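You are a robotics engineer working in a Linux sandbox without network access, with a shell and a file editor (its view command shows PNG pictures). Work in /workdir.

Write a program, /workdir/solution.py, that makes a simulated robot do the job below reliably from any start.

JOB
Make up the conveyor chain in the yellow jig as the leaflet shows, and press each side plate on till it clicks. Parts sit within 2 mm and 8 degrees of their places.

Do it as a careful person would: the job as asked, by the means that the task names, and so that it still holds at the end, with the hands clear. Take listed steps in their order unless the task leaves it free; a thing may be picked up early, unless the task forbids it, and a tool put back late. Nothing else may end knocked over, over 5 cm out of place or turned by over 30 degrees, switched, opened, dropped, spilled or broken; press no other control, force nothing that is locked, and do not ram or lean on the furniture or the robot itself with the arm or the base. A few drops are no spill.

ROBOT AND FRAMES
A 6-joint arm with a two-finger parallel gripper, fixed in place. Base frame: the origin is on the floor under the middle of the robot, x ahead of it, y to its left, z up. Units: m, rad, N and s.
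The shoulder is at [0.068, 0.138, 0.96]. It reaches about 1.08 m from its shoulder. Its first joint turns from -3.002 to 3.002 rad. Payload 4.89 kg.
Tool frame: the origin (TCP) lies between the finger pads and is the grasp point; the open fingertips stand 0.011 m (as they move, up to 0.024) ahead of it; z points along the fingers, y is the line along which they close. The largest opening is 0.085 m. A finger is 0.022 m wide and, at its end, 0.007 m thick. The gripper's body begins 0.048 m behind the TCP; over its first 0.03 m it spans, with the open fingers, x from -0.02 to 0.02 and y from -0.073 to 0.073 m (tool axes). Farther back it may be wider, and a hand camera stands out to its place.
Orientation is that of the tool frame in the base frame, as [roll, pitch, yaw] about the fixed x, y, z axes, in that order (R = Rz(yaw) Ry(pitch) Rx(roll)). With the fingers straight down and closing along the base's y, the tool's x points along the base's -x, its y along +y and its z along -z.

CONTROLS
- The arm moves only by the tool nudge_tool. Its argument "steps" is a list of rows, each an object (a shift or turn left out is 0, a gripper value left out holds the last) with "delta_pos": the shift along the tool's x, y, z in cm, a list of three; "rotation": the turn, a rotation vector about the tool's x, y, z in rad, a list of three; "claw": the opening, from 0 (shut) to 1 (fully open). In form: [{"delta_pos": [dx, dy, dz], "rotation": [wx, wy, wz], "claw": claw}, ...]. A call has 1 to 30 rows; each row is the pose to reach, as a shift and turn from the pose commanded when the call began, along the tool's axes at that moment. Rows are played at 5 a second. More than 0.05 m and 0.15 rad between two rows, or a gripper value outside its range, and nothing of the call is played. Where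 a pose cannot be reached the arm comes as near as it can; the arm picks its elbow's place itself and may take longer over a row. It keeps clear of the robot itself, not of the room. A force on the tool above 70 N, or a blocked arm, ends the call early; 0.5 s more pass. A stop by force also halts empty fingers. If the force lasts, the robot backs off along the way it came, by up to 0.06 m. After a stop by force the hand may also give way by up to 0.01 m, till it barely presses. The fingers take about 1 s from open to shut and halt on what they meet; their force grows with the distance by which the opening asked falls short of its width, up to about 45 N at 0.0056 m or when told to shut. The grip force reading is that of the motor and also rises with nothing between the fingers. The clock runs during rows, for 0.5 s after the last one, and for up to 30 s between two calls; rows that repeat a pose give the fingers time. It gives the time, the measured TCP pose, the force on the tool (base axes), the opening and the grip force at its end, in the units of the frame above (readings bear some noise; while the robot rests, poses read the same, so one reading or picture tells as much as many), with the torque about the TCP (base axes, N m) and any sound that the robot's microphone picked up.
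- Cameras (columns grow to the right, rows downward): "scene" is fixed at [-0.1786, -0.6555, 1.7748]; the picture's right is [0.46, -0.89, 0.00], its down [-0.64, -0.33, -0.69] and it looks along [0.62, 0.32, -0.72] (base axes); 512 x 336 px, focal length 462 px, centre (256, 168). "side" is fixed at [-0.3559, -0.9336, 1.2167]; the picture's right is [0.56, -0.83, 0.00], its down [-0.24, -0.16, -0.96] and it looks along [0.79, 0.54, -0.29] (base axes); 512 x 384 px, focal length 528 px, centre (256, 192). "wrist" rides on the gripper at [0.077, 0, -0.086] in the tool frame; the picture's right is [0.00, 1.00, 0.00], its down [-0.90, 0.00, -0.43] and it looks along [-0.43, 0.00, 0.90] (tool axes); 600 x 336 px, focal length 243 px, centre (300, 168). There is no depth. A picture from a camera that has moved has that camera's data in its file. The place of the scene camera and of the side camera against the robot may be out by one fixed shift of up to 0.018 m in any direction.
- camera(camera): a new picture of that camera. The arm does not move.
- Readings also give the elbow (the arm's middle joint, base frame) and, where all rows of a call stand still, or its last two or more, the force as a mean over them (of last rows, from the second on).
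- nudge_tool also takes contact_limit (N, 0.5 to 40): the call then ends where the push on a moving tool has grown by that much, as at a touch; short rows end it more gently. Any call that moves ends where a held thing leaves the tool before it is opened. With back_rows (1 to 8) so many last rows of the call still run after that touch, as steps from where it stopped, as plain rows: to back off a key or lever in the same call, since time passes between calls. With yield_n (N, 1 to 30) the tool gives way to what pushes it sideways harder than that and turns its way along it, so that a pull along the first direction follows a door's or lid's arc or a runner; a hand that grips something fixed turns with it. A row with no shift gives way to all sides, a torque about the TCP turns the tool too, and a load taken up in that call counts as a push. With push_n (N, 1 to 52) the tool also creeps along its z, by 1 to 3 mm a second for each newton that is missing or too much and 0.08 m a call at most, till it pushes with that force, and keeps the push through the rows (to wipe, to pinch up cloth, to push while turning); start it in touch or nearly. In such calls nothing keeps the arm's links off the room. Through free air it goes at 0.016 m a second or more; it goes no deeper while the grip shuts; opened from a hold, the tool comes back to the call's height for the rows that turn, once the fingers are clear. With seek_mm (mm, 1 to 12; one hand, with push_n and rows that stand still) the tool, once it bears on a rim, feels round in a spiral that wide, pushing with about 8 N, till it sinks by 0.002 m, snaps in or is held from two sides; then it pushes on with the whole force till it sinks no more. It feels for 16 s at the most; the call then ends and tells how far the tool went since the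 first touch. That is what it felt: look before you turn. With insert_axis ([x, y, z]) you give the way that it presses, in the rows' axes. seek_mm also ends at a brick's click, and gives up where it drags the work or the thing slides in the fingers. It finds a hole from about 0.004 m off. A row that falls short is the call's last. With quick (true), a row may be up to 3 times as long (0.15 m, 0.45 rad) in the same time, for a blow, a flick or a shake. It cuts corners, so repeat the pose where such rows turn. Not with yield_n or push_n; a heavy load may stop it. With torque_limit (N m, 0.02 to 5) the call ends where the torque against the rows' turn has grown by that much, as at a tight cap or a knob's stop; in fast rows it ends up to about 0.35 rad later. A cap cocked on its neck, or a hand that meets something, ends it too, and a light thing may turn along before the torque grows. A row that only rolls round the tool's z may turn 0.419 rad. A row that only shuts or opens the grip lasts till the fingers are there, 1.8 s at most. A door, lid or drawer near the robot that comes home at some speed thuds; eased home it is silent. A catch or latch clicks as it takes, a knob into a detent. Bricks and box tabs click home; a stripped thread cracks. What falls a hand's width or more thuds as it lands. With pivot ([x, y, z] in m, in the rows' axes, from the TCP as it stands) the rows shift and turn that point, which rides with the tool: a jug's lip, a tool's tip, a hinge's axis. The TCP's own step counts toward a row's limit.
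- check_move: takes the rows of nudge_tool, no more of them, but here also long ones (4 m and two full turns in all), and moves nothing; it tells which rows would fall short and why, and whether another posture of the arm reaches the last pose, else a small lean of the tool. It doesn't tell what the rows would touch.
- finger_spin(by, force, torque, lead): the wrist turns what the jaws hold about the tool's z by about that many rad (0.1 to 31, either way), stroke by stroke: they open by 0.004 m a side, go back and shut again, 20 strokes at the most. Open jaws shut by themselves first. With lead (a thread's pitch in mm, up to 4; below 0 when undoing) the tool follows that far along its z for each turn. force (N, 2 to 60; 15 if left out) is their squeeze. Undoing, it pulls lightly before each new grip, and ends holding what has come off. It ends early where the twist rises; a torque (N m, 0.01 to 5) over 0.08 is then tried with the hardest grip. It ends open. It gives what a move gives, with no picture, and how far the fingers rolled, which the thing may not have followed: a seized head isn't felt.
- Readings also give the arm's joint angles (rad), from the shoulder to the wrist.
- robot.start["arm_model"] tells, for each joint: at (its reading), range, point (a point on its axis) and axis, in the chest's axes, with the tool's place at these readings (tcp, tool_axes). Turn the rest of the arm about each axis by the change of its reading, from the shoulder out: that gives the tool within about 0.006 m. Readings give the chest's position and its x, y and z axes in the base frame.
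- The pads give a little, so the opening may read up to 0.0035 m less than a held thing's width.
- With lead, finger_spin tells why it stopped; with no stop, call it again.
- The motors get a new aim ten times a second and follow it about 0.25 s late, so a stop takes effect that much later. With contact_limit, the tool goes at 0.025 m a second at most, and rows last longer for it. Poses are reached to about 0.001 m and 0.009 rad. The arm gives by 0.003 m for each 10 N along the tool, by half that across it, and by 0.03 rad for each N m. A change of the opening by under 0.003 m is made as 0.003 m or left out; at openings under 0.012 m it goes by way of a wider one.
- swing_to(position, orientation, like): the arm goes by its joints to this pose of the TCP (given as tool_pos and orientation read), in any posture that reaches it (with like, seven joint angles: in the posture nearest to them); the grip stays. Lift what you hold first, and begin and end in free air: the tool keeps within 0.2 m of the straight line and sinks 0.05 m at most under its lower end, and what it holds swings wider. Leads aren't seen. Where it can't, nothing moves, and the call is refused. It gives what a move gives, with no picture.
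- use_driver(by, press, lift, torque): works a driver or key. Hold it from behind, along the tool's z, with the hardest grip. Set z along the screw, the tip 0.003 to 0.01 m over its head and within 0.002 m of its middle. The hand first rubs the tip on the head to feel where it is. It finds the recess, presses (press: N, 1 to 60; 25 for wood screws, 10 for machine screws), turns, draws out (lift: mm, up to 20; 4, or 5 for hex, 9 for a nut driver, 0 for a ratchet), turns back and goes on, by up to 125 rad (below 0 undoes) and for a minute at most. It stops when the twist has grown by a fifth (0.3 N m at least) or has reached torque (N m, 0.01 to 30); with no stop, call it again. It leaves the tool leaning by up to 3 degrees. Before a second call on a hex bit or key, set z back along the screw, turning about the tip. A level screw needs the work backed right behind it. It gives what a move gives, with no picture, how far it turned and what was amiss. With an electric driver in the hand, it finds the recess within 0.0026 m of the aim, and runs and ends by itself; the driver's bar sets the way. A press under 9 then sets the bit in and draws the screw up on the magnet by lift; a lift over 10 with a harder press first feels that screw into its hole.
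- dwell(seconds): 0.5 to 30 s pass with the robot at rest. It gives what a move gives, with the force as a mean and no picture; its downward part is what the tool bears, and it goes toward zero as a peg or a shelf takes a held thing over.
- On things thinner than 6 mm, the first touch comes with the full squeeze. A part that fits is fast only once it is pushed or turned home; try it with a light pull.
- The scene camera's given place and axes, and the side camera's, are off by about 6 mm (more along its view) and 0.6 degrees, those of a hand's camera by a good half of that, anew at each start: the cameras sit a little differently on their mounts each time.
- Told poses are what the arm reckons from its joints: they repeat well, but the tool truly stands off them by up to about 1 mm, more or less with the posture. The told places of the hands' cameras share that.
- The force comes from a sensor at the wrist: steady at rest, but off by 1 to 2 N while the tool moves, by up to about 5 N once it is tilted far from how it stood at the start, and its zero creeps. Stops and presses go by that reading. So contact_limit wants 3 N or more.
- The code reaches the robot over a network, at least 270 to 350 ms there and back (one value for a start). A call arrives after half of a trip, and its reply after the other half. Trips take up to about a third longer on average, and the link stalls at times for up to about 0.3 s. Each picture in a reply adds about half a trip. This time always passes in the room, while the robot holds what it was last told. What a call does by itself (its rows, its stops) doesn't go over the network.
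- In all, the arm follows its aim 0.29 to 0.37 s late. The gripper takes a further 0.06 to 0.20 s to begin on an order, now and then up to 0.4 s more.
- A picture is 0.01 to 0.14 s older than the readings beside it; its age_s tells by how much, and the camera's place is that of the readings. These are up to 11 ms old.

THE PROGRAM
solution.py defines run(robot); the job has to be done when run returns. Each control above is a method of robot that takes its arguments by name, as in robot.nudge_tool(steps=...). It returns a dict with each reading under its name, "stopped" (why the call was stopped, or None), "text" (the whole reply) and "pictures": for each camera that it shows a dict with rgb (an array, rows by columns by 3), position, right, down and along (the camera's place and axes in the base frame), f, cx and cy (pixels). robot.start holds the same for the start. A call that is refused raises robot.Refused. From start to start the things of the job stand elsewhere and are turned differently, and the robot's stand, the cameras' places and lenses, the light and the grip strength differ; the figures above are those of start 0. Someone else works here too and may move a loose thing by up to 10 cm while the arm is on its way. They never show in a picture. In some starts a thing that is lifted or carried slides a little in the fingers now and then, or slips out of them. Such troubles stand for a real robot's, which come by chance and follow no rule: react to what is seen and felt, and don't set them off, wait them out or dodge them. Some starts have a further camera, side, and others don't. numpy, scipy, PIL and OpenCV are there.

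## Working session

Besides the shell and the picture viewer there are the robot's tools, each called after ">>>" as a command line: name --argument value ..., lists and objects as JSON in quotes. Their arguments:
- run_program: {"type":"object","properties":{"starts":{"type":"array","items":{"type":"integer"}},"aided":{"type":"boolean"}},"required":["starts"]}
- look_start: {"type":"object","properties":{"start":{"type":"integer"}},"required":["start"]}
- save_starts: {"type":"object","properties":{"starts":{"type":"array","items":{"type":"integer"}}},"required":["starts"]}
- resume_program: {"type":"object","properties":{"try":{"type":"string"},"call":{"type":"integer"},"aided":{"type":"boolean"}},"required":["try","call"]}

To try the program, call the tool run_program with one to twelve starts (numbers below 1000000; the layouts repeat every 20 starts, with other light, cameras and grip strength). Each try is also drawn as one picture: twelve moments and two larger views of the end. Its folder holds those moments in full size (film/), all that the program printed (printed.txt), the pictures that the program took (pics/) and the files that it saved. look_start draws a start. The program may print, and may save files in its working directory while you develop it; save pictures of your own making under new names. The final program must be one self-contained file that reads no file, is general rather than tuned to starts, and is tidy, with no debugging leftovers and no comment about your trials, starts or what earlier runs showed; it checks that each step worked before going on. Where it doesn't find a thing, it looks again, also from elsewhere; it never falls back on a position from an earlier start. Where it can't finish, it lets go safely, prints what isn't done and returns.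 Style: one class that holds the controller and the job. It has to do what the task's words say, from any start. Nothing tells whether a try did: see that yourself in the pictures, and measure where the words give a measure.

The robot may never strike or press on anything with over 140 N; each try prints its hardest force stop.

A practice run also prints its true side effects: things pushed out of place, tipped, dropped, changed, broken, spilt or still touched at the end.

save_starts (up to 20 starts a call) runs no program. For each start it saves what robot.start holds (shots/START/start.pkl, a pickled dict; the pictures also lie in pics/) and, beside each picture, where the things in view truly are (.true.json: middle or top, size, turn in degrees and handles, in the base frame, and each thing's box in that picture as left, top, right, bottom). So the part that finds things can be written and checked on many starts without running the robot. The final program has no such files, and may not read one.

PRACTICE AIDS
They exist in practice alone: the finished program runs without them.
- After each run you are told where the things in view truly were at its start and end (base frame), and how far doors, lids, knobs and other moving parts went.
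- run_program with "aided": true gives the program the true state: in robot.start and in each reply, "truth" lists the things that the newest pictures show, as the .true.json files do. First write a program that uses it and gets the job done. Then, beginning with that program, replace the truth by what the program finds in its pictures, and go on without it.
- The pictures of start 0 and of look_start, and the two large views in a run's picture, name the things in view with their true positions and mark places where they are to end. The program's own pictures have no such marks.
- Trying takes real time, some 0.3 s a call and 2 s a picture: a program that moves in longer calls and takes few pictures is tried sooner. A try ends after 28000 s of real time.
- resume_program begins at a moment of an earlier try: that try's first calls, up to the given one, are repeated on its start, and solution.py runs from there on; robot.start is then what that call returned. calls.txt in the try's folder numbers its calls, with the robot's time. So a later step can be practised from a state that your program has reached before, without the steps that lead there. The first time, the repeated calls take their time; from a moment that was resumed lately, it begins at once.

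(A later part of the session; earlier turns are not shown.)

```bash
cd /workdir && cat dev/harness.py; echo ------; cat dev/rep.py; echo ------; cat dev/dd.py; echo -----; cat dev/ed.py; echo -----
```

```text
# ======== development harness ========
import pickle,time,traceback
LOG=open('dbg.txt','w'); np.set_printoptions(precision=2,suppress=True,linewidth=220)
def log(*a): _print(*[f'{x:.2f}' if isinstance(x,(float,np.floating)) else x for x in a],file=LOG,flush=True)
def six(T): return np.r_[T[:3,3],np.degrees(rotvec(T))]
DATA=[]; _fit=fit_part; LAST=[None]
def fit_part(*a,**k):
    LAST[0]=_fit(*a,**k); return LAST[0]
MID={PIN:15.5,ROLLER:9.5,PLATE:1.5}
class Spy:
    def __init__(s,r): s.r=r; s.start=r.start; s.Refused=r.Refused; s.truth=r.start.get('truth') or []
    def nudge_tool(s,**k):
        o=s.r.nudge_tool(**k)
        ex=[l[:110] for l in o['text'].split('\n')[10:] if not l.startswith(('stops so','chest','joint','elbow','mean force'))]
        if o['stopped'] or o.get('heard') or 'push_n' in k: log('      call',o['time_s'],{a:b for a,b in k.items() if a!='steps'},str(o['stopped'])[:30],o.get('heard'),o['contact_force'],ex if 'seek_mm' in k else '')
        return o
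    def camera(s,**k):
        o=s.r.camera(**k); s.truth=o.get('truth') or []; s.pic=o['pictures'][k['camera']]; return o
class Dev(ChainJob):
    def look(s):
        v=super().look(); tag=[f.name for f in traceback.extract_stack()[:-1] if f.name not in('look_at','<listcomp>','look_closely')][-1]
        DATA.append(dict(tag=tag,pic=s.robot.pic,eye=v.eye,tool=v.tool,opening=s.opening(),truth=s.robot.truth,jig=s.jig,grey=s.grey,bc=s.bench_red,done=list(s.done),held=s.held and dict(vars(s.held)),t=s.state['time_s'])); return v
    def err(s,kind,P):
        c=apply(P,MID[kind]*UP); T=[t for t in s.robot.truth if t['name'] in SOLIDS]
        if not T: return ''
        t=min(T,key=lambda t:norm(np.array(t['centre'])*1000-c)+5*(t['name']!=kind))
        return f"TRUE {t['name'][:3]} d={(np.array(t['centre'])*1000-c)@P[:3,:3]} yaw{(t['yaw']-np.degrees(heading(P))+90)%180-90:.1f} tilt{t['tilt']}"
    def measure_jig(s):
        log('rough',six(s.jig)); super().measure_jig(); log('jig',six(s.jig),'lens',six(s.lens_shift),s.grey,s.bench_red,getattr(s,'quality',0),[(t['centre'],t['yaw']) for t in s.robot.truth if t['name']=='chain jig'])
    def survey(s,*a):
        super().survey(*a); log('survey',len(s.spots),[(*[int(x) for x in apply(inv(s.jig),p.place)[:2]],'d' if p.dark else '') for p in s.spots])
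    def inspect(s,spot):
        t=time.time(); p=super().inspect(spot); DATA[-1]['spot']=spot.place
        log('  inspect',len(DATA)-1,apply(inv(s.jig),spot.place)[:2].round(),*((p.kind,six(inv(s.jig)@p.pose).round(1),'q',p.quality,'ev',p.evidence,'br',brightness(p,p.views),s.err(p.kind,p.pose)) if p else ('NONE',))); return p
    def plan_grasp(s,p,f):
        g=super().plan_grasp(p,f); log('  grasp cost',g.cost,'w',g.width,'lean',np.degrees(g.lean),'bite',g.bite,'roll',s.posture(g.pose).roll,'stretch',s.posture(g.pose).stretch); return g
    def pick(s,p,f):
        try: super().pick(p,f)
        finally: log('  pick check',LAST[0].quality,six(inv(p.pose)@LAST[0].pose)[[0,1,5]],'open',s.opening())
    def remeasure_held(s):
        h=s.held.pose; r=super().remeasure_held(); log('  held',len(DATA)-1,r,six(inv(h)@s.held.pose),'open',s.opening(),s.err(s.held.kind,DATA[-1]['tool']@s.held.pose)); return r
    def insert(s,g,*a):
        r=super().insert(g,*a); log('  insert',r,(inv(g)@s.tool()@s.held.pose)[:3,3],s.state['contact_force']); return r
    def sits(s,k,g):
        r=super().sits(k,g); log('  sits',len(DATA)-1,r,LAST[0].quality,six(inv(g)@LAST[0].pose),s.err(k,g)); return r
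    def play(s,poses,*a,**k):
        r=super().play(poses,*a,**k)
        if not r and not k and not s.state['stopped'] and s.opening()>3: log('      short',s.state['time_s'],six(inv(poses[-1])@s.tool()),s.state['text'].split('\n')[10:-3])
        return r
    def set_down(s):
        log('  SETDOWN'); super().set_down()
    def lay(s,k,p):
        log('STEP',k,p,s.state['time_s']); s.goal=s.seat(k,p); s.fresh=True; super().lay(k,p)
    def fetch(s,k,f):
        super().fetch(k,f)
        if DROP and s.fresh:
            s.fresh=False; rng=np.random.default_rng(int(s.state['time_s']*10))
            if rng.random()>DROP: return
            u=rng.choice([rng.uniform(0,.06),rng.uniform(0,1),rng.uniform(.75,1)]); P=s.aim.copy(); P[:2,3]+=u*(s.goal-P)[:2,3]
            if TOPPLE and k!=PLATE:
                c=P@s.held.pose; P=c@frame((0,0,10),(rng.choice([-.6,.6]),0,0))@inv(c)@P
            s.move(P,pace=25); log('  DROP',u); s.note_release(); s.grip(85); raise RuntimeError('test drop')
_print=print
def print(x):
    log('  SETBACK' if 'Setback' in x else 'END',x)
    if 'test drop' not in x: _print(x.replace('Setback: the ','')[:60])
DROP=TOPPLE=0
def run(robot):
    try: Dev(Spy(robot)).run()
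    except Exception as e: log(traceback.format_exc()); _print('CRASH',repr(e))
    finally: pickle.dump(DATA,open('data.pkl','wb'))
------
# rep.py RUNPREFIX : short report per run
import sys,glob,re,numpy as np
for d in sorted(glob.glob(f'/workdir/runs/{sys.argv[1]}*'),key=lambda d:(d.split('_start')[0],int(d.split('start')[-1]))):
    L=[re.sub(' +',' ',l.strip()) for l in open(d+'/dbg.txt')]; T='\n'.join(L)
    f=lambda p:[float(x) for x in re.findall(p,T)] or [np.nan]
    print(d.split('/')[-1],'jigq',f(r'jig .*\] \S+ \S+ (\S+) \['),'spots',f(r'survey (\d+)'),'ev',min(f(r' ev (\S+)')),'brR',max(f(r'roller link .* br (\S+)')),'brP',min(f(r'(?:pin link|plate) .* br (\S+)')),'chk',min(f(r'pick check (\S+)')),'sit',min(f(r'sits \d+ True (\S+)')),'seek',T.count('seek_mm'),'none',T.count('NONE'),'down',T.count('SETDOWN'),'snap',f(r"push_n': (\d+)\} None snap"))
    for l in L:
        m=re.match(r'held \d+ (\w+) \[(.*?)\]',l)
        if ('SETBACK' in l and 'test drop' not in l) or 'Error' in l or ('False' in l and not (l.startswith('sits') and float(l.split()[3])<.5)) or 'Stopped' in l or (m and max(abs(float(x)) for x in m[2].split())>2): print('    ',l[:200])
        elif (m:=re.search(r'TRUE \w+ d=\[(.*?)\]',l)) and max(abs(float(x)) for x in m[1].split())>1.9: print('    !',l[:200])
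------
import sys,pickle,glob; sys.path.insert(0,'/workdir/dev')
from main import *
np.set_printoptions(precision=2,suppress=True,linewidth=220)
def six(T): return np.r_[T[:3,3],np.degrees(rotvec(T))]
def load(r): return pickle.load(open(glob.glob(f'/workdir/runs/{r}/data.pkl')[0],'rb'))
def mk(d):
    v=make_view(d['pic']); v.eye=d['eye']; v.tool=d['tool']; v.clear=clear_of_hand(v,d['opening'])
    if d['grey'] is not None: v.ground=bare_ground(v,d['grey'])
    return v
def bgr(v): return np.uint8(v.rgb[...,::-1]).copy()
def sheet(ims,cols,sc=1,out='/workdir/dev/a.png'):
    ims=list(ims)
    while len(ims)%cols: ims.append(ims[0]*0)
    cv2.imwrite(out,cv2.resize(np.vstack([np.hstack(ims[i:i+cols]) for i in range(0,len(ims),cols)]),None,fx=sc,fy=sc,interpolation=cv2.INTER_AREA if sc<1 else cv2.INTER_CUBIC))
def surv(d):
    v=mk(d); v.bench=bench_top(v,d.get('bc',-.14)); v.ground*=v.bench; im=bgr(v); cv2.drawContours(im,cv2.findContours(np.uint8(v.ground),cv2.RETR_LIST,1)[0],-1,(255,0,255),1)
    for p,k in spot_parts(v,d['jig'][2,3]+4): cv2.circle(im,tuple(np.int32(project(v,p))),8,(0,0,255),2)
    return im
def zoom(d,parts=(),at=None,w=200,h=150,sc=3,text=''):
    v=mk(d); c=np.int32(project(v,at)) if at is not None else np.array([300,168]); o=np.clip(c-(w//2,h//2),0,(600-w,336-h))
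    im=cv2.resize(bgr(v)[o[1]:o[1]+h,o[0]:o[0]+w],None,fx=sc,fy=sc,interpolation=cv2.INTER_CUBIC)
    for (k,P),col in zip(parts,[(0,0,255),(255,255,0),(0,255,0)]):
        for u in project(v,apply(P,part_outline(k,(inv(P)@v.eye)[:3,3])[0])): cv2.circle(im,tuple(np.int32((u-o+.5)*sc)),1,col,-1)
    cv2.putText(im,text,(5,20),0,.6,(255,0,255),2); return im
-----
def edit(*pairs,f='/workdir/dev/main.py'):
    s=open(f).read()
    for a,b in zip(pairs[::2],pairs[1::2]):
        if isinstance(a,tuple):
            i=s.index(a[0]); j=s.index(a[1],i+1); s=s[:i]+b+s[j:]
        else:
            assert s.count(a)==1,(s.count(a),a); s=s.replace(a,b)
    open(f,'w').write(s)
-----
```

```bash
cd /workdir && cp dev/main.py solution.py && cp dev/main.py dev/main_v2.py && sed -i 's/elif (m:=re.search/elif not l.startswith("sits") and (m:=re.search/' dev/rep.py && ls runs | tail -8 && sed 's/  */ /g' runs/013_start41/dbg.txt | cut -c1-170 | grep -v '^ call' | tail -90
```

```text
012_start40
012_start41
012_start42
012_start48
013_start40
013_start41
013_start42
013_start48
 grasp cost 0.00 w 44 lean 0.00 bite 8 roll 0.08 stretch 421.81
 pick check 0.70 [0.4 0.19 0.03] open 44.00
 held 58 True [-0.21 0.11 0. -0. -0. 0.63] open 44.00 TRUE pin d=[ 1.26 -0.38 -0.39] yaw-0.5 tilt0
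 insert True [0.48 0.18 0.16] [-0.7, -0.2, 4.5]
 sits 60 True 0.80 [ 0.48 0.4 -0.49 -0.93 0.35 -0.36] TRUE pin d=[ 0.52 0.28 -0.53] yaw-1.0 tilt0
STEP roller link -3 319.70
 inspect 62 [ 74. -86.] roller link [ 77.1 -86.8 -17.9 0. 0. -177.7] q 0.78 ev 49.56 br 0.39 TRUE rol d=[ 1.01 -0.15 0.34] yaw-0.3 tilt0
 grasp cost 0.19 w 18 lean 0.00 bite 8 roll -0.97 stretch 315.83
 pick check 0.83 [0.06 0.15 0.05] open 18.00
 DROP 0.84
 SETBACK Setback: test drop.
 sits 65 False 0.27 [-0.32 0.06 -0.58 -0.73 0.28 0.92] TRUE rol d=[30.5 2.34 0.47] yaw4.0 tilt73
 inspect 67 [-84. -14.] roller link [ -82.6 -8.7 9.3 -0.3 -119.8 -128.1] q 0.72 ev 28.90 br 0.29 TRUE rol d=[ 0.61 -0.09 1.58] yaw0.8 tilt73
 grasp cost 4.21 w 60 lean 80.00 bite 8 roll -2.91 stretch 426.95
 pick check 0.47 [ 0.38 0.98 -0.88] open 60.00
 SETDOWN
 inspect 70 [ -46. -111.] roller link [ -39.1 -108.7 -18.4 -0. -0. 54.3] q 0.80 ev 54.08 br 0.46 TRUE rol d=[-0.04 0.05 0.86] yaw-0.3 tilt0
 grasp cost 0.02 w 18 lean 0.00 bite 8 roll -0.31 stretch 279.74
 pick check 0.84 [0.16 0.24 0.26] open 17.70
 held 72 True [ 0.13 -0.1 0.31 0.19 -1.47 0.29] open 17.70 TRUE rol d=[-0.31 -0.16 -0.31] yaw0.5 tilt0
 insert True [-0.18 0.24 -0.07] [-0.5, 1.2, -0.6]
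 sits 74 True 0.79 [-0.12 0.49 -0.16 0.42 -0.19 0.5 ] TRUE rol d=[-0.61 0.91 -0.53] yaw0.0 tilt0
STEP roller link -1 421.60
 inspect 76 [-54. 79.] roller link [-53.9 81.4 -18.3 0. 0. 42.7] q 0.81 ev 53.85 br 0.42 TRUE rol d=[-1.11 0.24 0.82] yaw0.3 tilt0
 grasp cost 0.08 w 18 lean 0.00 bite 8 roll -0.64 stretch 476.31
 pick check 0.80 [ 0.03 -0.04 -0.01] open 18.00
 DROP 0.86
 SETBACK Setback: test drop.
 sits 79 False 0.35 [ 1.86 0.38 -4.26 0.1 -0.27 -2.02] TRUE rol d=[-2.57 11.55 -0.53] yaw43.0 tilt0
 inspect 81 [-40. 11.] roller link [-40. 12.1 -0.6 -0. -0. 42.9] q 0.76 ev 47.09 br 0.36 TRUE rol d=[-0.88 0. 0.07] yaw0.1 tilt0
 grasp cost 1.11 w 18 lean 0.00 bite 8 roll -0.59 stretch 407.33
 pick check 0.76 [ 0.33 -0.11 -0.02] open 31.30
 SETBACK Setback: something is in the fingers' way at the roller link.
 sits 84 False 0.34 [ 1.84 0.31 -3.96 0.21 0.33 -1.77] TRUE rol d=[-2.57 11.55 -0.53] yaw43.0 tilt0
 inspect 86 [-40. 12.] roller link [ -39.9 12. -0.6 0. 0. -137.1] q 0.75 ev 44.80 br 0.36 TRUE rol d=[ 0.86 -0.15 0.05] yaw0.1 tilt0
 grasp cost 2.18 w 18 lean 0.00 bite 8 roll -0.59 stretch 407.21
 pick check 0.75 [-0.11 0.13 0.12] open 30.80
 SETBACK Setback: something is in the fingers' way at the roller link.
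 sits 89 False 0.36 [ 2.03 0.37 -3.8 0.51 -0.02 -1.61] TRUE rol d=[-2.57 11.55 -0.53] yaw43.0 tilt0
 inspect 91 [-40. 12.] roller link [-39.8 12.1 -0.6 -0. -0. 42.9] q 0.74 ev 43.37 br 0.37 TRUE rol d=[-1. 0.16 0.06] yaw0.1 tilt0
 grasp cost 2.16 w 60 lean 0.00 bite 8 roll 0.99 stretch 406.48
 pick check 0.73 [-0.03 0.19 -0.29] open 60.00
 SETDOWN
 inspect 94 [ -49. -111.] roller link [ -49.4 -108.7 -14.3 9.9 -2.5 72.5] q 0.82 ev 56.53 br 0.44 TRUE rol d=[-0.86 0.74 -0.11] yaw-0.3 tilt9
 grasp cost 0.50 w 18 lean 0.00 bite 8 roll 0.06 stretch 235.01
 pick check 0.78 [ 0.05 -0.26 0.31] open 17.70
 held 96 True [-0.86 -0.16 0. 0. -0. 0.27] open 17.70 TRUE rol d=[-0.02 -0.16 0.08] yaw-0.5 tilt1
 insert True [-0.1 0.15 0.42] [-0.4, 1.3, 0.0]
 sits 98 True 0.73 [ 0.64 0.27 -0.66 0.65 0.04 -0.27] TRUE rol d=[0.27 0.24 0.47] yaw0.0 tilt0
STEP roller link 1 554.10
 inspect 100 [-363. 30.] roller link [-361.8 30.6 -6.5 -0. -0. 174.3] q 0.80 ev 53.86 br 0.30 TRUE rol d=[0.63 0.17 0.93] yaw-0.3 tilt0
 grasp cost 0.25 w 18 lean 0.00 bite 8 roll 1.13 stretch 522.33
 pick check 0.76 [ 0.07 -0.11 -0.03] open 18.00
 DROP 0.04
 SETBACK Setback: test drop.
 sits 103 False 0.27 [ 1.12 0.23 -1.85 -0.02 0.16 0.94] TRUE pin d=[37.91 0.98 2.47] yaw-1.0 tilt0
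 inspect 105 [-347. 30.] roller link [-345.1 34.2 -6.5 0. -0. 171.3] q 0.79 ev 53.02 br 0.31 TRUE rol d=[0.98 0.31 0.94] yaw-0.3 tilt0
 grasp cost 0.24 w 18 lean 0.00 bite 8 roll 1.10 stretch 516.72
 pick check 0.75 [ 0.12 0.19 -0.1 ] open 18.00
 held 107 True [ 0.14 -0.21 1.21 -0.43 1.66 -0.14] open 18.00 TRUE rol d=[-0.17 0.31 -0.27] yaw-0.0 tilt0
 insert True [0.35 0.55 1.05] [-0.4, 0.1, 4.3]
 short 618.20 [ 0.35 -1.01 2.38 0.02 0.23 -0.17] []
 sits 109 True 0.77 [ 0.83 0.81 -0.28 1.22 0.19 0.29] TRUE rol d=[0.43 0.26 0.47] yaw0.0 tilt0
STEP roller link 3 626.10
 inspect 111 [360. 7.] roller link [359.9 5.6 -6.8 -0. -0. 178.8] q 0.69 ev 32.82 br 0.34 TRUE rol d=[ 0.4 -0.38 1.24] yaw0.3 tilt0
 grasp cost 0.11 w 18 lean 0.00 bite 8 roll -0.74 stretch 532.16
 pick check 0.70 [-0.18 -0.03 -0.11] open 18.00
 DROP 0.02
 SETBACK Setback: test drop.
 sits 114 False 0.30 [ 0.73 -1.2 -1.55 -0.42 0.41 -0.27] TRUE pin d=[-37.58 0.28 2.47] yaw-1.0 tilt0
 inspect 116 [355. 5.] roller link [354.7 6.3 -6.6 -0. -0. 177.8] q 0.72 ev 38.18 br 0.34 TRUE rol d=[0.78 0.31 1.07] yaw0.2 tilt0
 grasp cost 0.12 w 18 lean 0.00 bite 8 roll -0.76 stretch 529.52
 pick check 0.68 [0.12 0.38 0.09] open 18.00
 held 118 True [-0.6 0.19 -0. 0. -0. 0.24] open 18.00 TRUE rol d=[1.06 0.17 0.84] yaw-0.3 tilt0
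 insert True [ 0.57 0.11 -0.7 ] [0.0, 1.6, 0.1]
 sits 120 True 0.76 [-0.38 0.21 -0.01 0.9 0.38 -0. ] TRUE rol d=[-0.81 0.29 0.47] yaw0.0 tilt0
STEP side plate -2 690.90
 inspect 122 [264. -37.] side plate [263.8 -37.3 6.3 0. 0. 178.9] q 0.96 ev 48.04 br 1.16 TRUE sid d=[ 0.37 -0.86 0.22] yaw0.1 tilt0
 grasp cost 0.12 w 18 lean 0.00 bite 5 roll -0.79 stretch 441.73
 pick check 0.97 [-0.05 -0.13 -0.03] open 18.00
 DROP 0.04
 SETBACK Setback: test drop.
 sits 125 False 0.39 [ 0.04 0.05 -4.35 -0.01 0.13 -0.54] TRUE rol d=[ 38.37 0.24 -12.83] yaw0.0 tilt0
 inspect 127 [266. 48.] side plate [265.7 47.7 6.2 0. -0. 178.9] q 0.95 ev 46.81 br 1.15 TRUE sid d=[ 0.25 -0.02 0.26] yaw0.1 tilt0
 grasp cost 0.16 w 18 lean 0.00 bite 5 roll -0.89 stretch 517.74
 pick check 0.95 [0.22 0.03 0.01] open 18.00
 held 129 True [ 0.32 0.24 0. -0. 0. 0.38] open 18.00 TRUE sid d=[0.93 0.14 0.17] yaw-0.4 tilt1
 insert True [-0.3 0.34 -1.68] [0.1, 1.2, -1.3]
 sits 131 True 0.84 [-0.25 0.24 -1.7 1. -0.19 -0.15] TRUE sid d=[-0.52 0.93 -1.83] yaw0.0 tilt0
END Stopped, as a side plate did not click. Not done: side plate at pitch -2, side plate at pitch 0, side plate at pitch 2.
```

>>> run_program --starts '[105,109,111]'

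```text
start 105: the program ran to its end; ended at 520 s after 276 calls; force stops 0; side effects: none; picture: runs/014_start105/film.png
truly, at the start (base frame, m): chain jig middle [0.474, 0.445, 0.757], turned -45.0 degrees; pin link middle [0.205, 0.561, 0.775], turned -54.0 degrees; pin link middle [0.273, 0.611, 0.775], turned -54.0 degrees; pin link middle [0.342, 0.661, 0.775], turned -54.0 degrees; roller link middle [0.487, 0.548, 0.75], turned -3.0 degrees; roller link middle [0.254, 0.714, 0.762], turned -54.0 degrees; roller link middle [0.472, 0.238, 0.75], turned -57.0 degrees; roller link middle [0.72, 0.199, 0.762], turned -45.0 degrees; side plate middle [0.561, 0.175, 0.766], turned -45.0 degrees; side plate middle [0.621, 0.235, 0.766], turned -45.0 degrees; side plate middle [0.682, 0.295, 0.766], turned -45.0 degrees; parts board middle [0.653, 0.203, 0.752], turned -45.0 degrees
truly, at the end (base frame, m): chain jig middle [0.474, 0.445, 0.757], turned -45.0 degrees; pin link middle [0.42, 0.5, 0.77], turned -45.0 degrees; pin link middle [0.528, 0.392, 0.77], turned -45.0 degrees; pin link middle [0.475, 0.446, 0.77], turned -45.0 degrees; roller link middle [0.393, 0.526, 0.768], turned 136.0 degrees; roller link middle [0.448, 0.473, 0.768], turned 135.0 degrees; roller link middle [0.501, 0.419, 0.768], turned -45.0 degrees; roller link middle [0.555, 0.365, 0.768], turned -46.0 degrees; side plate middle [0.528, 0.392, 0.779], turned -45.0 degrees; side plate middle [0.475, 0.446, 0.779], turned -45.0 degrees; side plate middle [0.42, 0.5, 0.779], turned -45.0 degrees; parts board middle [0.653, 0.203, 0.752], turned -45.0 degrees; chain leaflet middle [0.696, 0.665, 0.873], turned -52.0 degrees; parts board middle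 [0.247, 0.647, 0.75], turned -54.0 degrees
The chain is made up and all side plates clicked.

start 109: the program ran to its end; ended at 575 s after 317 calls; force stops 0; side effects: none; picture: runs/014_start109/film.png
truly, at the start (base frame, m): chain jig middle [0.438, 0.339, 0.757], turned -45.0 degrees; pin link middle [0.186, 0.437, 0.775], turned -41.0 degrees; pin link middle [0.242, 0.501, 0.775], turned -41.0 degrees; pin link middle [0.298, 0.565, 0.775], turned -41.0 degrees; roller link middle [0.419, 0.526, 0.75], turned -104.0 degrees; roller link middle [0.201, 0.597, 0.762], turned -41.0 degrees; roller link middle [0.439, 0.066, 0.75], turned 137.0 degrees; roller link middle [0.693, 0.106, 0.762], turned -45.0 degrees; side plate middle [0.534, 0.081, 0.766], turned -45.0 degrees; side plate middle [0.594, 0.141, 0.766], turned -45.0 degrees; side plate middle [0.654, 0.202, 0.766], turned -45.0 degrees; parts board middle [0.626, 0.11, 0.752], turned -45.0 degrees; chain leaflet middle [0.657, 0.578, 0.873], turned -34.0 degrees
truly, at the end (base frame, m): chain jig middle [0.438, 0.339, 0.757], turned -45.0 degrees; pin link middle [0.385, 0.394, 0.77], turned -45.0 degrees; pin link middle [0.439, 0.339, 0.77], turned -45.0 degrees; pin link middle [0.493, 0.286, 0.77], turned -45.0 degrees; roller link middle [0.466, 0.313, 0.768], turned 135.0 degrees; roller link middle [0.412, 0.367, 0.768], turned 135.0 degrees; roller link middle [0.358, 0.42, 0.768], turned 136.0 degrees; roller link middle [0.519, 0.259, 0.768], turned -46.0 degrees; side plate middle [0.493, 0.286, 0.779], turned -45.0 degrees; side plate middle [0.385, 0.394, 0.779], turned -45.0 degrees; side plate middle [0.439, 0.339, 0.779], turned -45.0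 degrees; parts board middle [0.626, 0.11, 0.752], turned -45.0 degrees; chain leaflet middle [0.657, 0.578, 0.873], turned -34.0 degrees; parts board middle [0.208, 0.53, 0.75], turned -41.0 degrees
Setback: the roller link is no longer where it was seen.
The chain is made up and all side plates clicked.

start 111: the program ran to its end; ended at 533 s after 278 calls; force stops 0; side effects: none; picture: runs/014_start111/film.png
truly, at the start (base frame, m): chain jig middle [0.474, 0.516, 0.757], turned -45.0 degrees; pin link middle [0.21, 0.631, 0.775], turned -46.0 degrees; pin link middle [0.272, 0.689, 0.775], turned -46.0 degrees; pin link middle [0.333, 0.748, 0.775], turned -46.0 degrees; roller link middle [0.092, 0.698, 0.762], turned -101.0 degrees; roller link middle [0.239, 0.789, 0.762], turned -46.0 degrees; roller link middle [0.762, 0.192, 0.75], turned 21.0 degrees; roller link middle [0.718, 0.275, 0.762], turned -46.0 degrees; side plate middle [0.559, 0.253, 0.766], turned -46.0 degrees; side plate middle [0.62, 0.312, 0.766], turned -46.0 degrees; side plate middle [0.681, 0.371, 0.766], turned -46.0 degrees; parts board middle [0.241, 0.722, 0.75], turned -46.0 degrees
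truly, at the end (base frame, m): chain jig middle [0.474, 0.516, 0.757], turned -45.0 degrees; pin link middle [0.42, 0.57, 0.77], turned -45.0 degrees; pin link middle [0.474, 0.517, 0.77], turned -45.0 degrees; pin link middle [0.528, 0.463, 0.77], turned -45.0 degrees; roller link middle [0.5, 0.49, 0.768], turned 135.0 degrees; roller link middle [0.447, 0.544, 0.768], turned 135.0 degrees; roller link middle [0.555, 0.436, 0.768], turned -45.0 degrees; roller link middle [0.393, 0.597, 0.768], turned 136.0 degrees; side plate middle [0.528, 0.463, 0.779], turned -45.0 degrees; side plate middle [0.42, 0.57, 0.779], turned 135.0 degrees; side plate middle [0.474, 0.517, 0.779], turned -45.0 degrees; parts board middle [0.651, 0.28, 0.752], turned -46.0 degrees; chain leaflet middle [0.736, 0.721, 0.873], turned -54.0 degrees; parts board middle [0.241, 0.722, 0.75], turned -46.0 degrees
The chain is made up and all side plates clicked.
```

View /workdir/runs/014_start109/film.png

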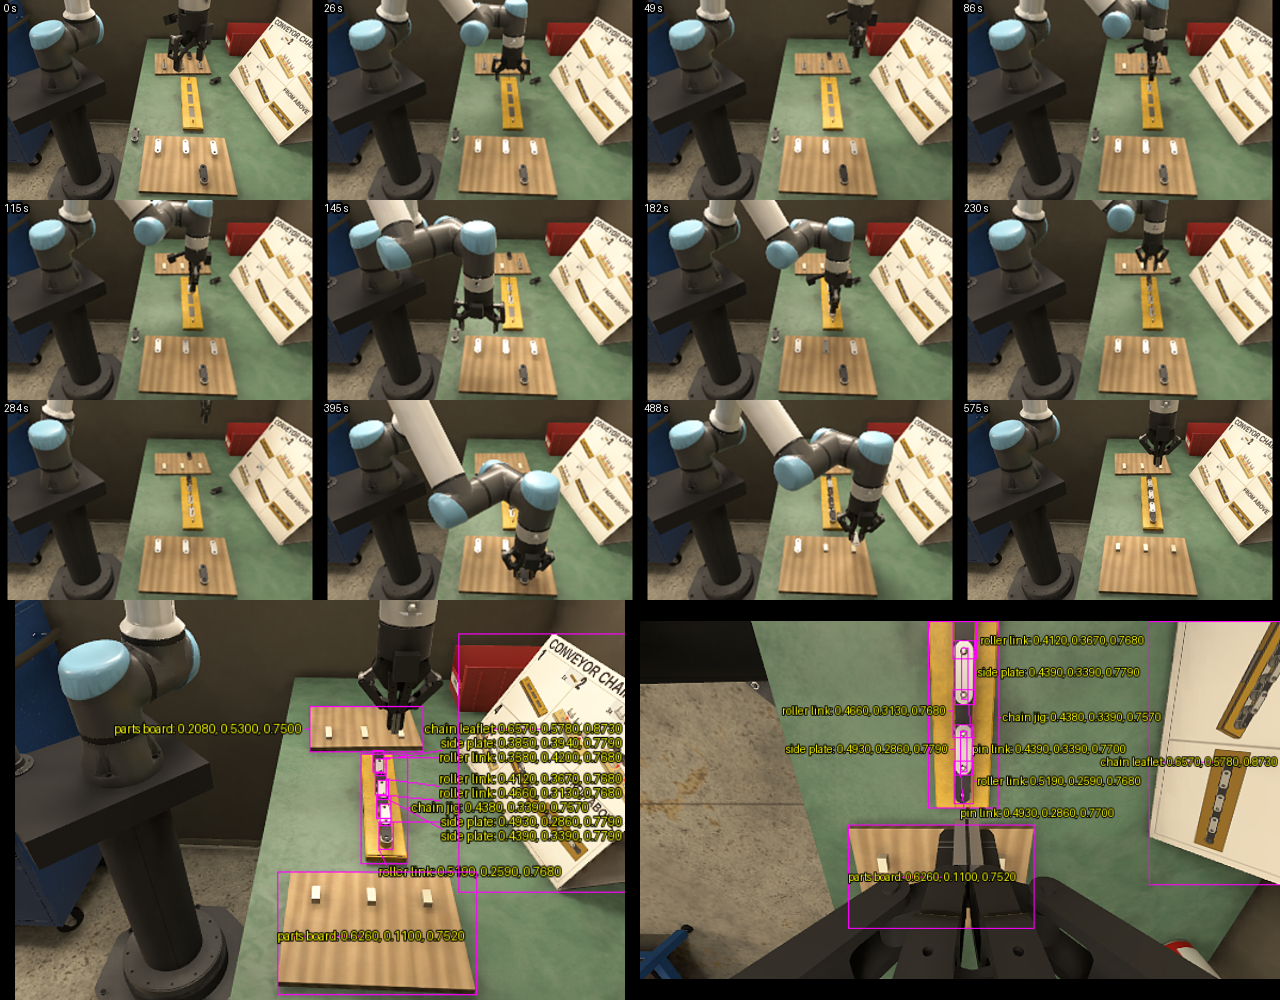

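```bash
cd /workdir
sed 's/  */ /g' runs/013_start48/dbg.txt | cut -c1-200 | head -70
```

```text
rough [416.68 369.44 745.04 0. 0. -44.71]
jig [403.05 374.75 757.59 0. 0. -45.02] lens [-4.18 3.01 -2.63 -0.03 -0.03 0.19] 0.08 -0.14 0.97 [([0.403, 0.375, 0.757], -45.0)]
STEP pin link -2 27.10
survey 10 [(228, 102, 'd'), (-245, -148, 'd'), (-258, 63, ''), (267, -44, ''), (266, 40, ''), (363, 0, 'd'), (-352, 17, 'd'), (-253, -21, ''), (268, -131, ''), (-248, -106, '')]
 inspect 20 [-248. -106.] pin link [-246.9 -106.9 2. -0. -0. -176.1] q 0.82 ev 48.08 br 1.72 TRUE pin d=[ 0.07 -0.16 -0.06] yaw0.2 tilt0
 grasp cost 0.01 w 44 lean 0.00 bite 8 roll -0.24 stretch 371.19
 pick check 0.84 [-0.15 -0.14 -0.06] open 43.90
 DROP 0.99
 SETBACK Setback: test drop.
 sits 23 False 0.44 [-0.46 -0.77 -0.06 -1.15 -0.57 -0.06] TRUE pin d=[-1.08 3.65 1.91] yaw-1.0 tilt15
 inspect 25 [-79. -2.] side plate [-77.8 7.4 0.6 0.6 -13.1 178.7] q 0.86 ev 37.82 br 1.46 TRUE pin d=[-0.43 1.68 12.73] yaw-0.2 tilt15
 inspect 27 [-254. -22.] pin link [-252.6 -22.3 2.1 0. -0. -176.2] q 0.80 ev 45.24 br 1.55 TRUE pin d=[ 0. -0.38 -0.22] yaw0.3 tilt0
 grasp cost 0.01 w 44 lean 0.00 bite 8 roll -0.21 stretch 447.62
 pick check 0.77 [-0.29 -0.15 0.21] open 43.90
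 held 29 True [ 0.11 -0.39 0. -0. -0. -0.03] open 43.90 TRUE pin d=[ 0.03 0.5 -0.04] yaw-0.2 tilt0
 call 113.20 {'contact_limit': 8} stopped in row 6: the force on None [-0.1, -0.6, 1.5] 
 insert False [-0.51 0.4 32.33] [-0.1, -0.6, 1.5]
 held 30 True [-0. -0.01 0. -0. -0. -0.05] open 43.90 TRUE pin d=[0.09 0.56 0.48] yaw-0.1 tilt0
 call 118.10 {'contact_limit': 8} stopped in row 6: the force on None [-0.4, -0.4, 1.3] 
 insert False [ 0.41 -0.23 32.03] [-0.4, -0.4, 1.3]
 SETBACK Setback: the pin link did not go in.
 SETDOWN
 call 126.70 {'contact_limit': 4} stopped in row 16: the force o None [-0.1, 0.0, 0.7] 
 sits 32 False 0.41 [-0.39 -0.77 -0.32 -1.15 0.28 -0.54] TRUE pin d=[-1.08 3.65 1.91] yaw-1.0 tilt15
rough [403.05 374.75 757.59 0. 0. -45.02]
jig [403.21 374.66 757.59 0. 0. -44.99] lens [-4.18 3.01 -2.63 -0.03 -0.03 0.19] 0.08 -0.14 0.90 [([0.403, 0.375, 0.757], -45.0)]
 inspect 44 [ 0. -110.] pin link [ 0.4 -109.6 -17.6 -0. 0. 73.6] q 0.80 ev 44.01 br 1.43 TRUE pin d=[ 0.04 0.09 -0.46] yaw0.4 tilt0
 grasp cost 0.49 w 44 lean 0.00 bite 8 roll -1.57 stretch 280.57
 pick check 0.80 [-0.17 -0.18 -0.16] open 43.90
 held 46 True [ 0.08 0.41 -0. -0. -0. 0.06] open 43.90 TRUE pin d=[ 0.57 -0.04 -0.11] yaw0.1 tilt0
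 call 194.90 {'contact_limit': 8} stopped in row 6: the force on None [0.2, -0.7, 1.2] 
 insert False [-0.79 -0.98 32.48] [0.2, -0.7, 1.2]
 held 47 True [-0.03 -0.07 -0. -0. -0. -0.06] open 43.90 TRUE pin d=[0.21 0.14 0.11] yaw0.1 tilt0
 call 199.80 {'contact_limit': 8} stopped in row 6: the force on None [-0.2, -0.2, 1.5] 
 insert False [ 0.23 0.79 32.38] [-0.2, -0.2, 1.5]
 SETBACK Setback: the pin link did not go in.
 SETDOWN
 call 208.30 {'contact_limit': 4} stopped in row 16: the force o None [0.0, -0.3, 1.0] 
 sits 49 False 0.42 [ 0.08 -0.68 -0.28 -0.42 0.2 -0.13] TRUE pin d=[-1.26 3.64 1.91] yaw-1.0 tilt15
rough [403.21 374.66 757.59 0. 0. -44.99]
jig [403.29 374.65 757.59 0. 0. -44.98] lens [-4.18 3.01 -2.63 -0.03 -0.03 0.19] 0.08 -0.14 0.88 [([0.403, 0.375, 0.757], -45.0)]
 inspect 61 [ 0. -110.] pin link [ 0.1 -109.6 -17.5 -0. 0. 73.3] q 0.79 ev 43.41 br 1.45 TRUE pin d=[-0.8 0.43 -0.59] yaw-0.4 tilt0
 grasp cost 0.49 w 44 lean 0.00 bite 8 roll 1.57 stretch 280.60
 pick check 0.79 [-0.24 0.06 0.1 ] open 43.90
 held 63 True [ 0.04 -0.08 -0. 0. 0. 0.45] open 43.90 TRUE pin d=[-0.72 0.02 -0.74] yaw-0.8 tilt0
 call 273.90 {'contact_limit': 8} stopped in row 6: the force on None [-0.5, -0.3, 0.9] 
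 insert False [-0.53 -0.28 32.31] [-0.5, -0.3, 0.9]
 held 64 True [-0.05 0.02 -0. 0. 0. -0.12] open 43.90 TRUE pin d=[ 0. 0.36 -0.24] yaw-0.2 tilt0
 call 278.80 {'contact_limit': 8} stopped in row 6: the force on None [-0.1, -0.4, 0.7] 
 insert False [ 0.48 -0.76 32.31] [-0.1, -0.4, 0.7]
 SETBACK Setback: the pin link did not go in.
 SETDOWN
 call 287.40 {'contact_limit': 4} stopped in row 16: the force o None [0.1, -0.4, 1.9] 
 sits 66 False 0.43 [ 0.14 -0.77 -0.66 -0.45 0.11 -0.26] TRUE pin d=[-1.32 3.61 1.91] yaw-1.0 tilt15
rough [403.29 374.65 757.59 0. 0. -44.98]
jig [403.19 374.62 757.59 0. 0. -45.02] lens [-4.18 3.01 -2.63 -0.03 -0.03 0.19] 0.08 -0.14 0.87 [([0.403, 0.375, 0.757], -45.0)]
 inspect 78 [ -0. -109.] pin link [ -0. -108.8 -17.3 -0. 0. 73.9] q 0.80 ev 44.99 br 1.45 TRUE pin d=[-0.09 0.31 -0.81] yaw0.1 tilt0
 grasp cost 0.49 w 44 lean 0.00 bite 8 roll -1.57 stretch 281.47
 pick check 0.79 [ 0.21 -0.22 -0.19] open 43.90
 call 351.40 {} stopped in row 4: the held thi None [0.1, -0.1, 0.2] 
 SETBACK Setback: the pin link slipped out of the fingers.
 sits 81 False 0.44 [ 0.45 -0.87 0.28 -0.98 -0.59 -0.43] TRUE pin d=[-1.28 3.65 1.91] yaw-1.0 tilt15
 inspect 83 [-20. -81.] pin link [ -4.4 -101.9 -17.4 0. 0. 100.2] q 0.81 ev 45.65 br 1.49 TRUE pin d=[ 0.27 0.18 -0.71] yaw-0.2 tilt0
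 grasp cost 0.25 w 44 lean 0.00 bite 8 roll -1.12 stretch 288.82
 pick check 0.83 [ 0.03 0.04 -0.01] open 43.90
 held 85 True [-0. 0.17 0. -0. -0. -0.17] open 43.90 TRUE pin d=[0.33 0.06 0.07] yaw0.1 tilt0
 call 380.60 {'contact_limit': 8} stopped in row 6: the force on None [-0.1, -0.9, 1.2] 
 insert False [-0.05 0.39 32.53] [-0.1, -0.9, 1.2]
 held 86 True [-0.04 0.03 -0. -0. -0. 0.16] open 43.90 TRUE pin d=[ 0.4 -0.03 -0.84] yaw-0.0 tilt0
 call 385.60 {'contact_limit': 8} stopped in row 6: the force on None [0.1, -0.3, 1.0] 
```

```bash
cd /workdir && sed 's/  */ /g' runs/013_start42/dbg.txt | cut -c1-175 | grep -n -v -e 'pick check' -e ' held ' -e 'insert True' | sed -n '28,100p'
```

```text
37: DROP 0.97
38: SETBACK Setback: test drop.
39: sits 51 False 0.40 [ 0.15 0.2 1.32 0.99 -0.62 -1.85] TRUE pin d=[-7.42 0.14 1.61] yaw-1.0 tilt4
40: inspect 53 [67. 2.] pin link [ 67.6 0.2 -0.7 0. 0. 178.7] q 0.69 ev 27.62 br 1.15 TRUE pin d=[-1.15 0.02 -0.65] yaw0.2 tilt4
41: grasp cost 0.01 w 44 lean 0.00 bite 8 roll 0.18 stretch 548.49
45: sits 57 True 0.79 [-0.2 0.47 -0.22 -0.44 0.53 0.39] TRUE pin d=[ 0.36 0.85 -0.39] yaw-0.0 tilt0
46:STEP roller link -3 283.70
47: inspect 59 [ -89. -146.] roller link [ -88.9 -143.7 -18.4 -0. -0. -146. ] q 0.84 ev 60.49 br 0.46 TRUE rol d=[-0.34 0.67 0.99] yaw-0.0 tilt0
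48: grasp cost 0.55 w 18 lean 0.00 bite 8 roll -1.03 stretch 424.27
50: DROP 0.05
51: call 306.70 {} None thud, thud [0.4, -0.3, 0.0] 
52: SETBACK Setback: test drop.
53: sits 62 False 0.19 [-0.12 0.02 -1.08 -0.77 0.18 0.62] TRUE pin d=[38.83 0.18 2.61] yaw-0.0 tilt0
54: inspect 64 [ -90. -137.] NONE
55:survey 9 [(-256, -18, ''), (-264, 66, ''), (417, -15, 'd'), (259, 56, ''), (-354, 18, 'd'), (246, -28, ''), (349, 2, 'd'), (235, -112, ''), (-247, -101, '')]
56: inspect 75 [-355. 19.] roller link [-352.8 17.7 -6.4 -0. 0. -174.6] q 0.81 ev 56.19 br 0.33 TRUE rol d=[-0.85 -0.16 0.98] yaw-0.4 tilt0
57: grasp cost 0.32 w 18 lean 0.00 bite 8 roll 1.27 stretch 689.25
60: SETBACK Setback: the roller link slipped out of the fingers.
61: sits 78 False 0.20 [-0.41 0.21 -1.39 -0.6 0.15 -0.05] TRUE pin d=[38.83 0.18 2.61] yaw-0.0 tilt0
62: inspect 80 [-130. 1.] NONE
63:survey 9 [(-264, 66, ''), (417, -15, 'd'), (-191, -18, 'd'), (259, 56, ''), (246, -28, ''), (349, 2, 'd'), (-255, -16, ''), (235, -112, ''), (-247, -101, '')]
64: inspect 91 [-191. -18.] roller link [-181.3 -26.7 3.7 20.5 -114.2 -100.6] q 0.65 ev 19.43 br 0.34 TRUE rol d=[-0.29 -2.63 2.26] yaw3.9 tilt98
65: grasp cost 4.23 w 60 lean 70.00 bite 8 roll -2.78 stretch 702.39
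66: call 427.80 {'contact_limit': 5} stopped in row 10: the force o None [1.1, 0.0, 0.7] 
68: SETBACK Setback: something is in the fingers' way at the roller link.
69: sits 94 False 0.20 [-0.33 -0.16 -0.94 -0.74 0.13 -0.14] TRUE pin d=[38.83 0.18 2.61] yaw-0.0 tilt0
70: inspect 96 [-181. -27.] roller link [-182. -26. 0.9 16.1 -110.9 -95.8] q 0.73 ev 28.75 br 0.34 TRUE rol d=[-0.59 0.05 1.12] yaw1.5 tilt98
71: grasp cost 4.28 w 60 lean 90.00 bite 8 roll -2.67 stretch 613.05
72: call 454.70 {'contact_limit': 5} stopped in row 11: the force o None [0.5, 0.7, 1.5] 
74: SETBACK Setback: something is in the fingers' way at the roller link.
75: sits 99 False 0.20 [-0. 0.02 -1.35 -0.61 0.42 0.64] TRUE pin d=[38.83 0.18 2.61] yaw-0.0 tilt0
76: inspect 101 [-182. -26.] roller link [-181. -26.7 3.2 20.3 -114.6 -100.4] q 0.65 ev 19.08 br 0.34 TRUE rol d=[ 0.07 -2.13 2.41] yaw4.1 tilt98
77: grasp cost 5.24 w 60 lean 70.00 bite 8 roll -2.78 stretch 703.43
78: call 481.60 {'contact_limit': 5} stopped in row 11: the force o None [1.0, 0.3, 1.6] 
80: SETBACK Setback: something is in the fingers' way at the roller link.
81: sits 104 False 0.20 [-0.04 -0.06 -1.47 -1.03 0.29 -0.04] TRUE pin d=[38.83 0.18 2.61] yaw-0.0 tilt0
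82: inspect 106 [-181. -27.] roller link [-181.4 -26.5 2.8 18.2 -112.9 -98.5] q 0.67 ev 21.89 br 0.35 TRUE rol d=[-0.35 -1.76 1.99] yaw3.2 tilt98
83: grasp cost 5.29 w 60 lean 90.00 bite 8 roll -2.73 stretch 610.01
84: call 508.70 {'contact_limit': 5} stopped in row 12: the force o None [0.7, 0.5, 0.9] 
86: SETBACK Setback: something is in the fingers' way at the roller link.
87: sits 109 False 0.20 [-0.19 0.12 -1.48 -0.74 0.13 0.03] TRUE pin d=[38.83 0.18 2.61] yaw-0.0 tilt0
88: inspect 111 [-181. -26.] roller link [-182. -26.1 1.4 15.8 -110.4 -95.5] q 0.70 ev 25.55 br 0.35 TRUE rol d=[-0.83 -0.42 1.24] yaw1.2 tilt98
89: grasp cost 6.28 w 60 lean 90.00 bite 8 roll -2.66 stretch 612.64
90: call 535.40 {'contact_limit': 5} stopped in row 10: the force o None [0.4, 0.3, 1.0] 
92: SETBACK Setback: something is in the fingers' way at the roller link.
93: sits 114 False 0.19 [-0.25 -0.12 -0.98 -0.73 0.26 0.77] TRUE pin d=[38.83 0.18 2.61] yaw-0.0 tilt0
94: inspect 116 [-182. -26.] roller link [-181.2 -26.9 3.5 19.5 -114. -100.9] q 0.67 ev 21.89 br 0.36 TRUE rol d=[-0.19 -2.52 2.49] yaw4.3 tilt98
95: grasp cost 6.23 w 60 lean 70.00 bite 8 roll -2.78 stretch 700.75
97: SETBACK Setback: the roller link is no longer where it was seen.
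98: sits 119 False 0.21 [-0.12 -0.19 -1.35 -0.74 0.08 0.01] TRUE pin d=[38.83 0.18 2.61] yaw-0.0 tilt0
99: inspect 121 [-181. -27.] roller link [-181.4 -26.7 3.1 19. -113.7 -100.2] q 0.67 ev 21.20 br 0.36 TRUE rol d=[-0.32 -2.1 2.2 ] yaw4.0 tilt98
100: grasp cost 6.22 w 60 lean 70.00 bite 8 roll -2.77 stretch 701.68
101: call 584.60 {'contact_limit': 5} stopped in row 11: the force o None [0.6, 0.1, 1.5] 
103: SETBACK Setback: something is in the fingers' way at the roller link.
104: sits 124 False 0.20 [-0.37 -0.06 -1.7 -0.44 0.01 -1.38] TRUE pin d=[38.83 0.18 2.61] yaw-0.0 tilt0
105: inspect 126 [-181. -27.] roller link [-182. -26.2 1.3 16. -110.8 -95.2] q 0.71 ev 26.49 br 0.34 TRUE rol d=[-0.88 -0.28 1.27] yaw1.3 tilt98
106: grasp cost 7.28 w 60 lean 90.00 bite 8 roll -2.66 stretch 614.30
107: call 611.30 {'contact_limit': 5} stopped in row 10: the force o None [0.6, -0.1, 1.2] 
109: SETBACK Setback: something is in the fingers' way at the roller link.
110: sits 129 False 0.20 [-0.52 -0.16 -1.11 -0.83 0.3 0.5 ] TRUE pin d=[38.83 0.18 2.61] yaw-0.0 tilt0
111: inspect 131 [-182. -26.] roller link [-181.3 -26.8 3.2 19.6 -113.9 -101.6] q 0.64 ev 18.68 br 0.32 TRUE rol d=[-0.07 -2.26 2.37] yaw4.6 tilt98
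112: grasp cost 7.23 w 60 lean 70.00 bite 8 roll -2.79 stretch 698.84
113: call 638.30 {'contact_limit': 5} stopped in row 11: the force o None [0.6, 0.1, 1.3] 
115: SETBACK Setback: something is in the fingers' way at the roller link.
116: sits 134 False 0.21 [-0.35 -0.05 -1.1 -0.91 0.03 -0.1 ] TRUE pin d=[38.83 0.18 2.61] yaw-0.0 tilt0
117: inspect 136 [-181. -27.] roller link [-181.2 -26.8 3.3 19.5 -114.4 -99.3] q 0.68 ev 23.13 br 0.36 TRUE rol d=[-0.26 -2.08 2.47] yaw3.9 tilt98
118: grasp cost 8.23 w 60 lean 70.00 bite 8 roll -2.77 stretch 705.68
120: SETBACK Setback: the roller link is no longer where it was seen.
121: sits 139 False 0.21 [-0.07 0.07 -2.19 -0.84 0.39 -1.64] TRUE pin d=[38.83 0.18 2.61] yaw-0.0 tilt0
122:END Stopped, as a roller link could not be laid in its place. Not done: roller link at pitch -3, roller link at pitch -1, roller link at pitch 1, roller link at pitch 3, side 
```

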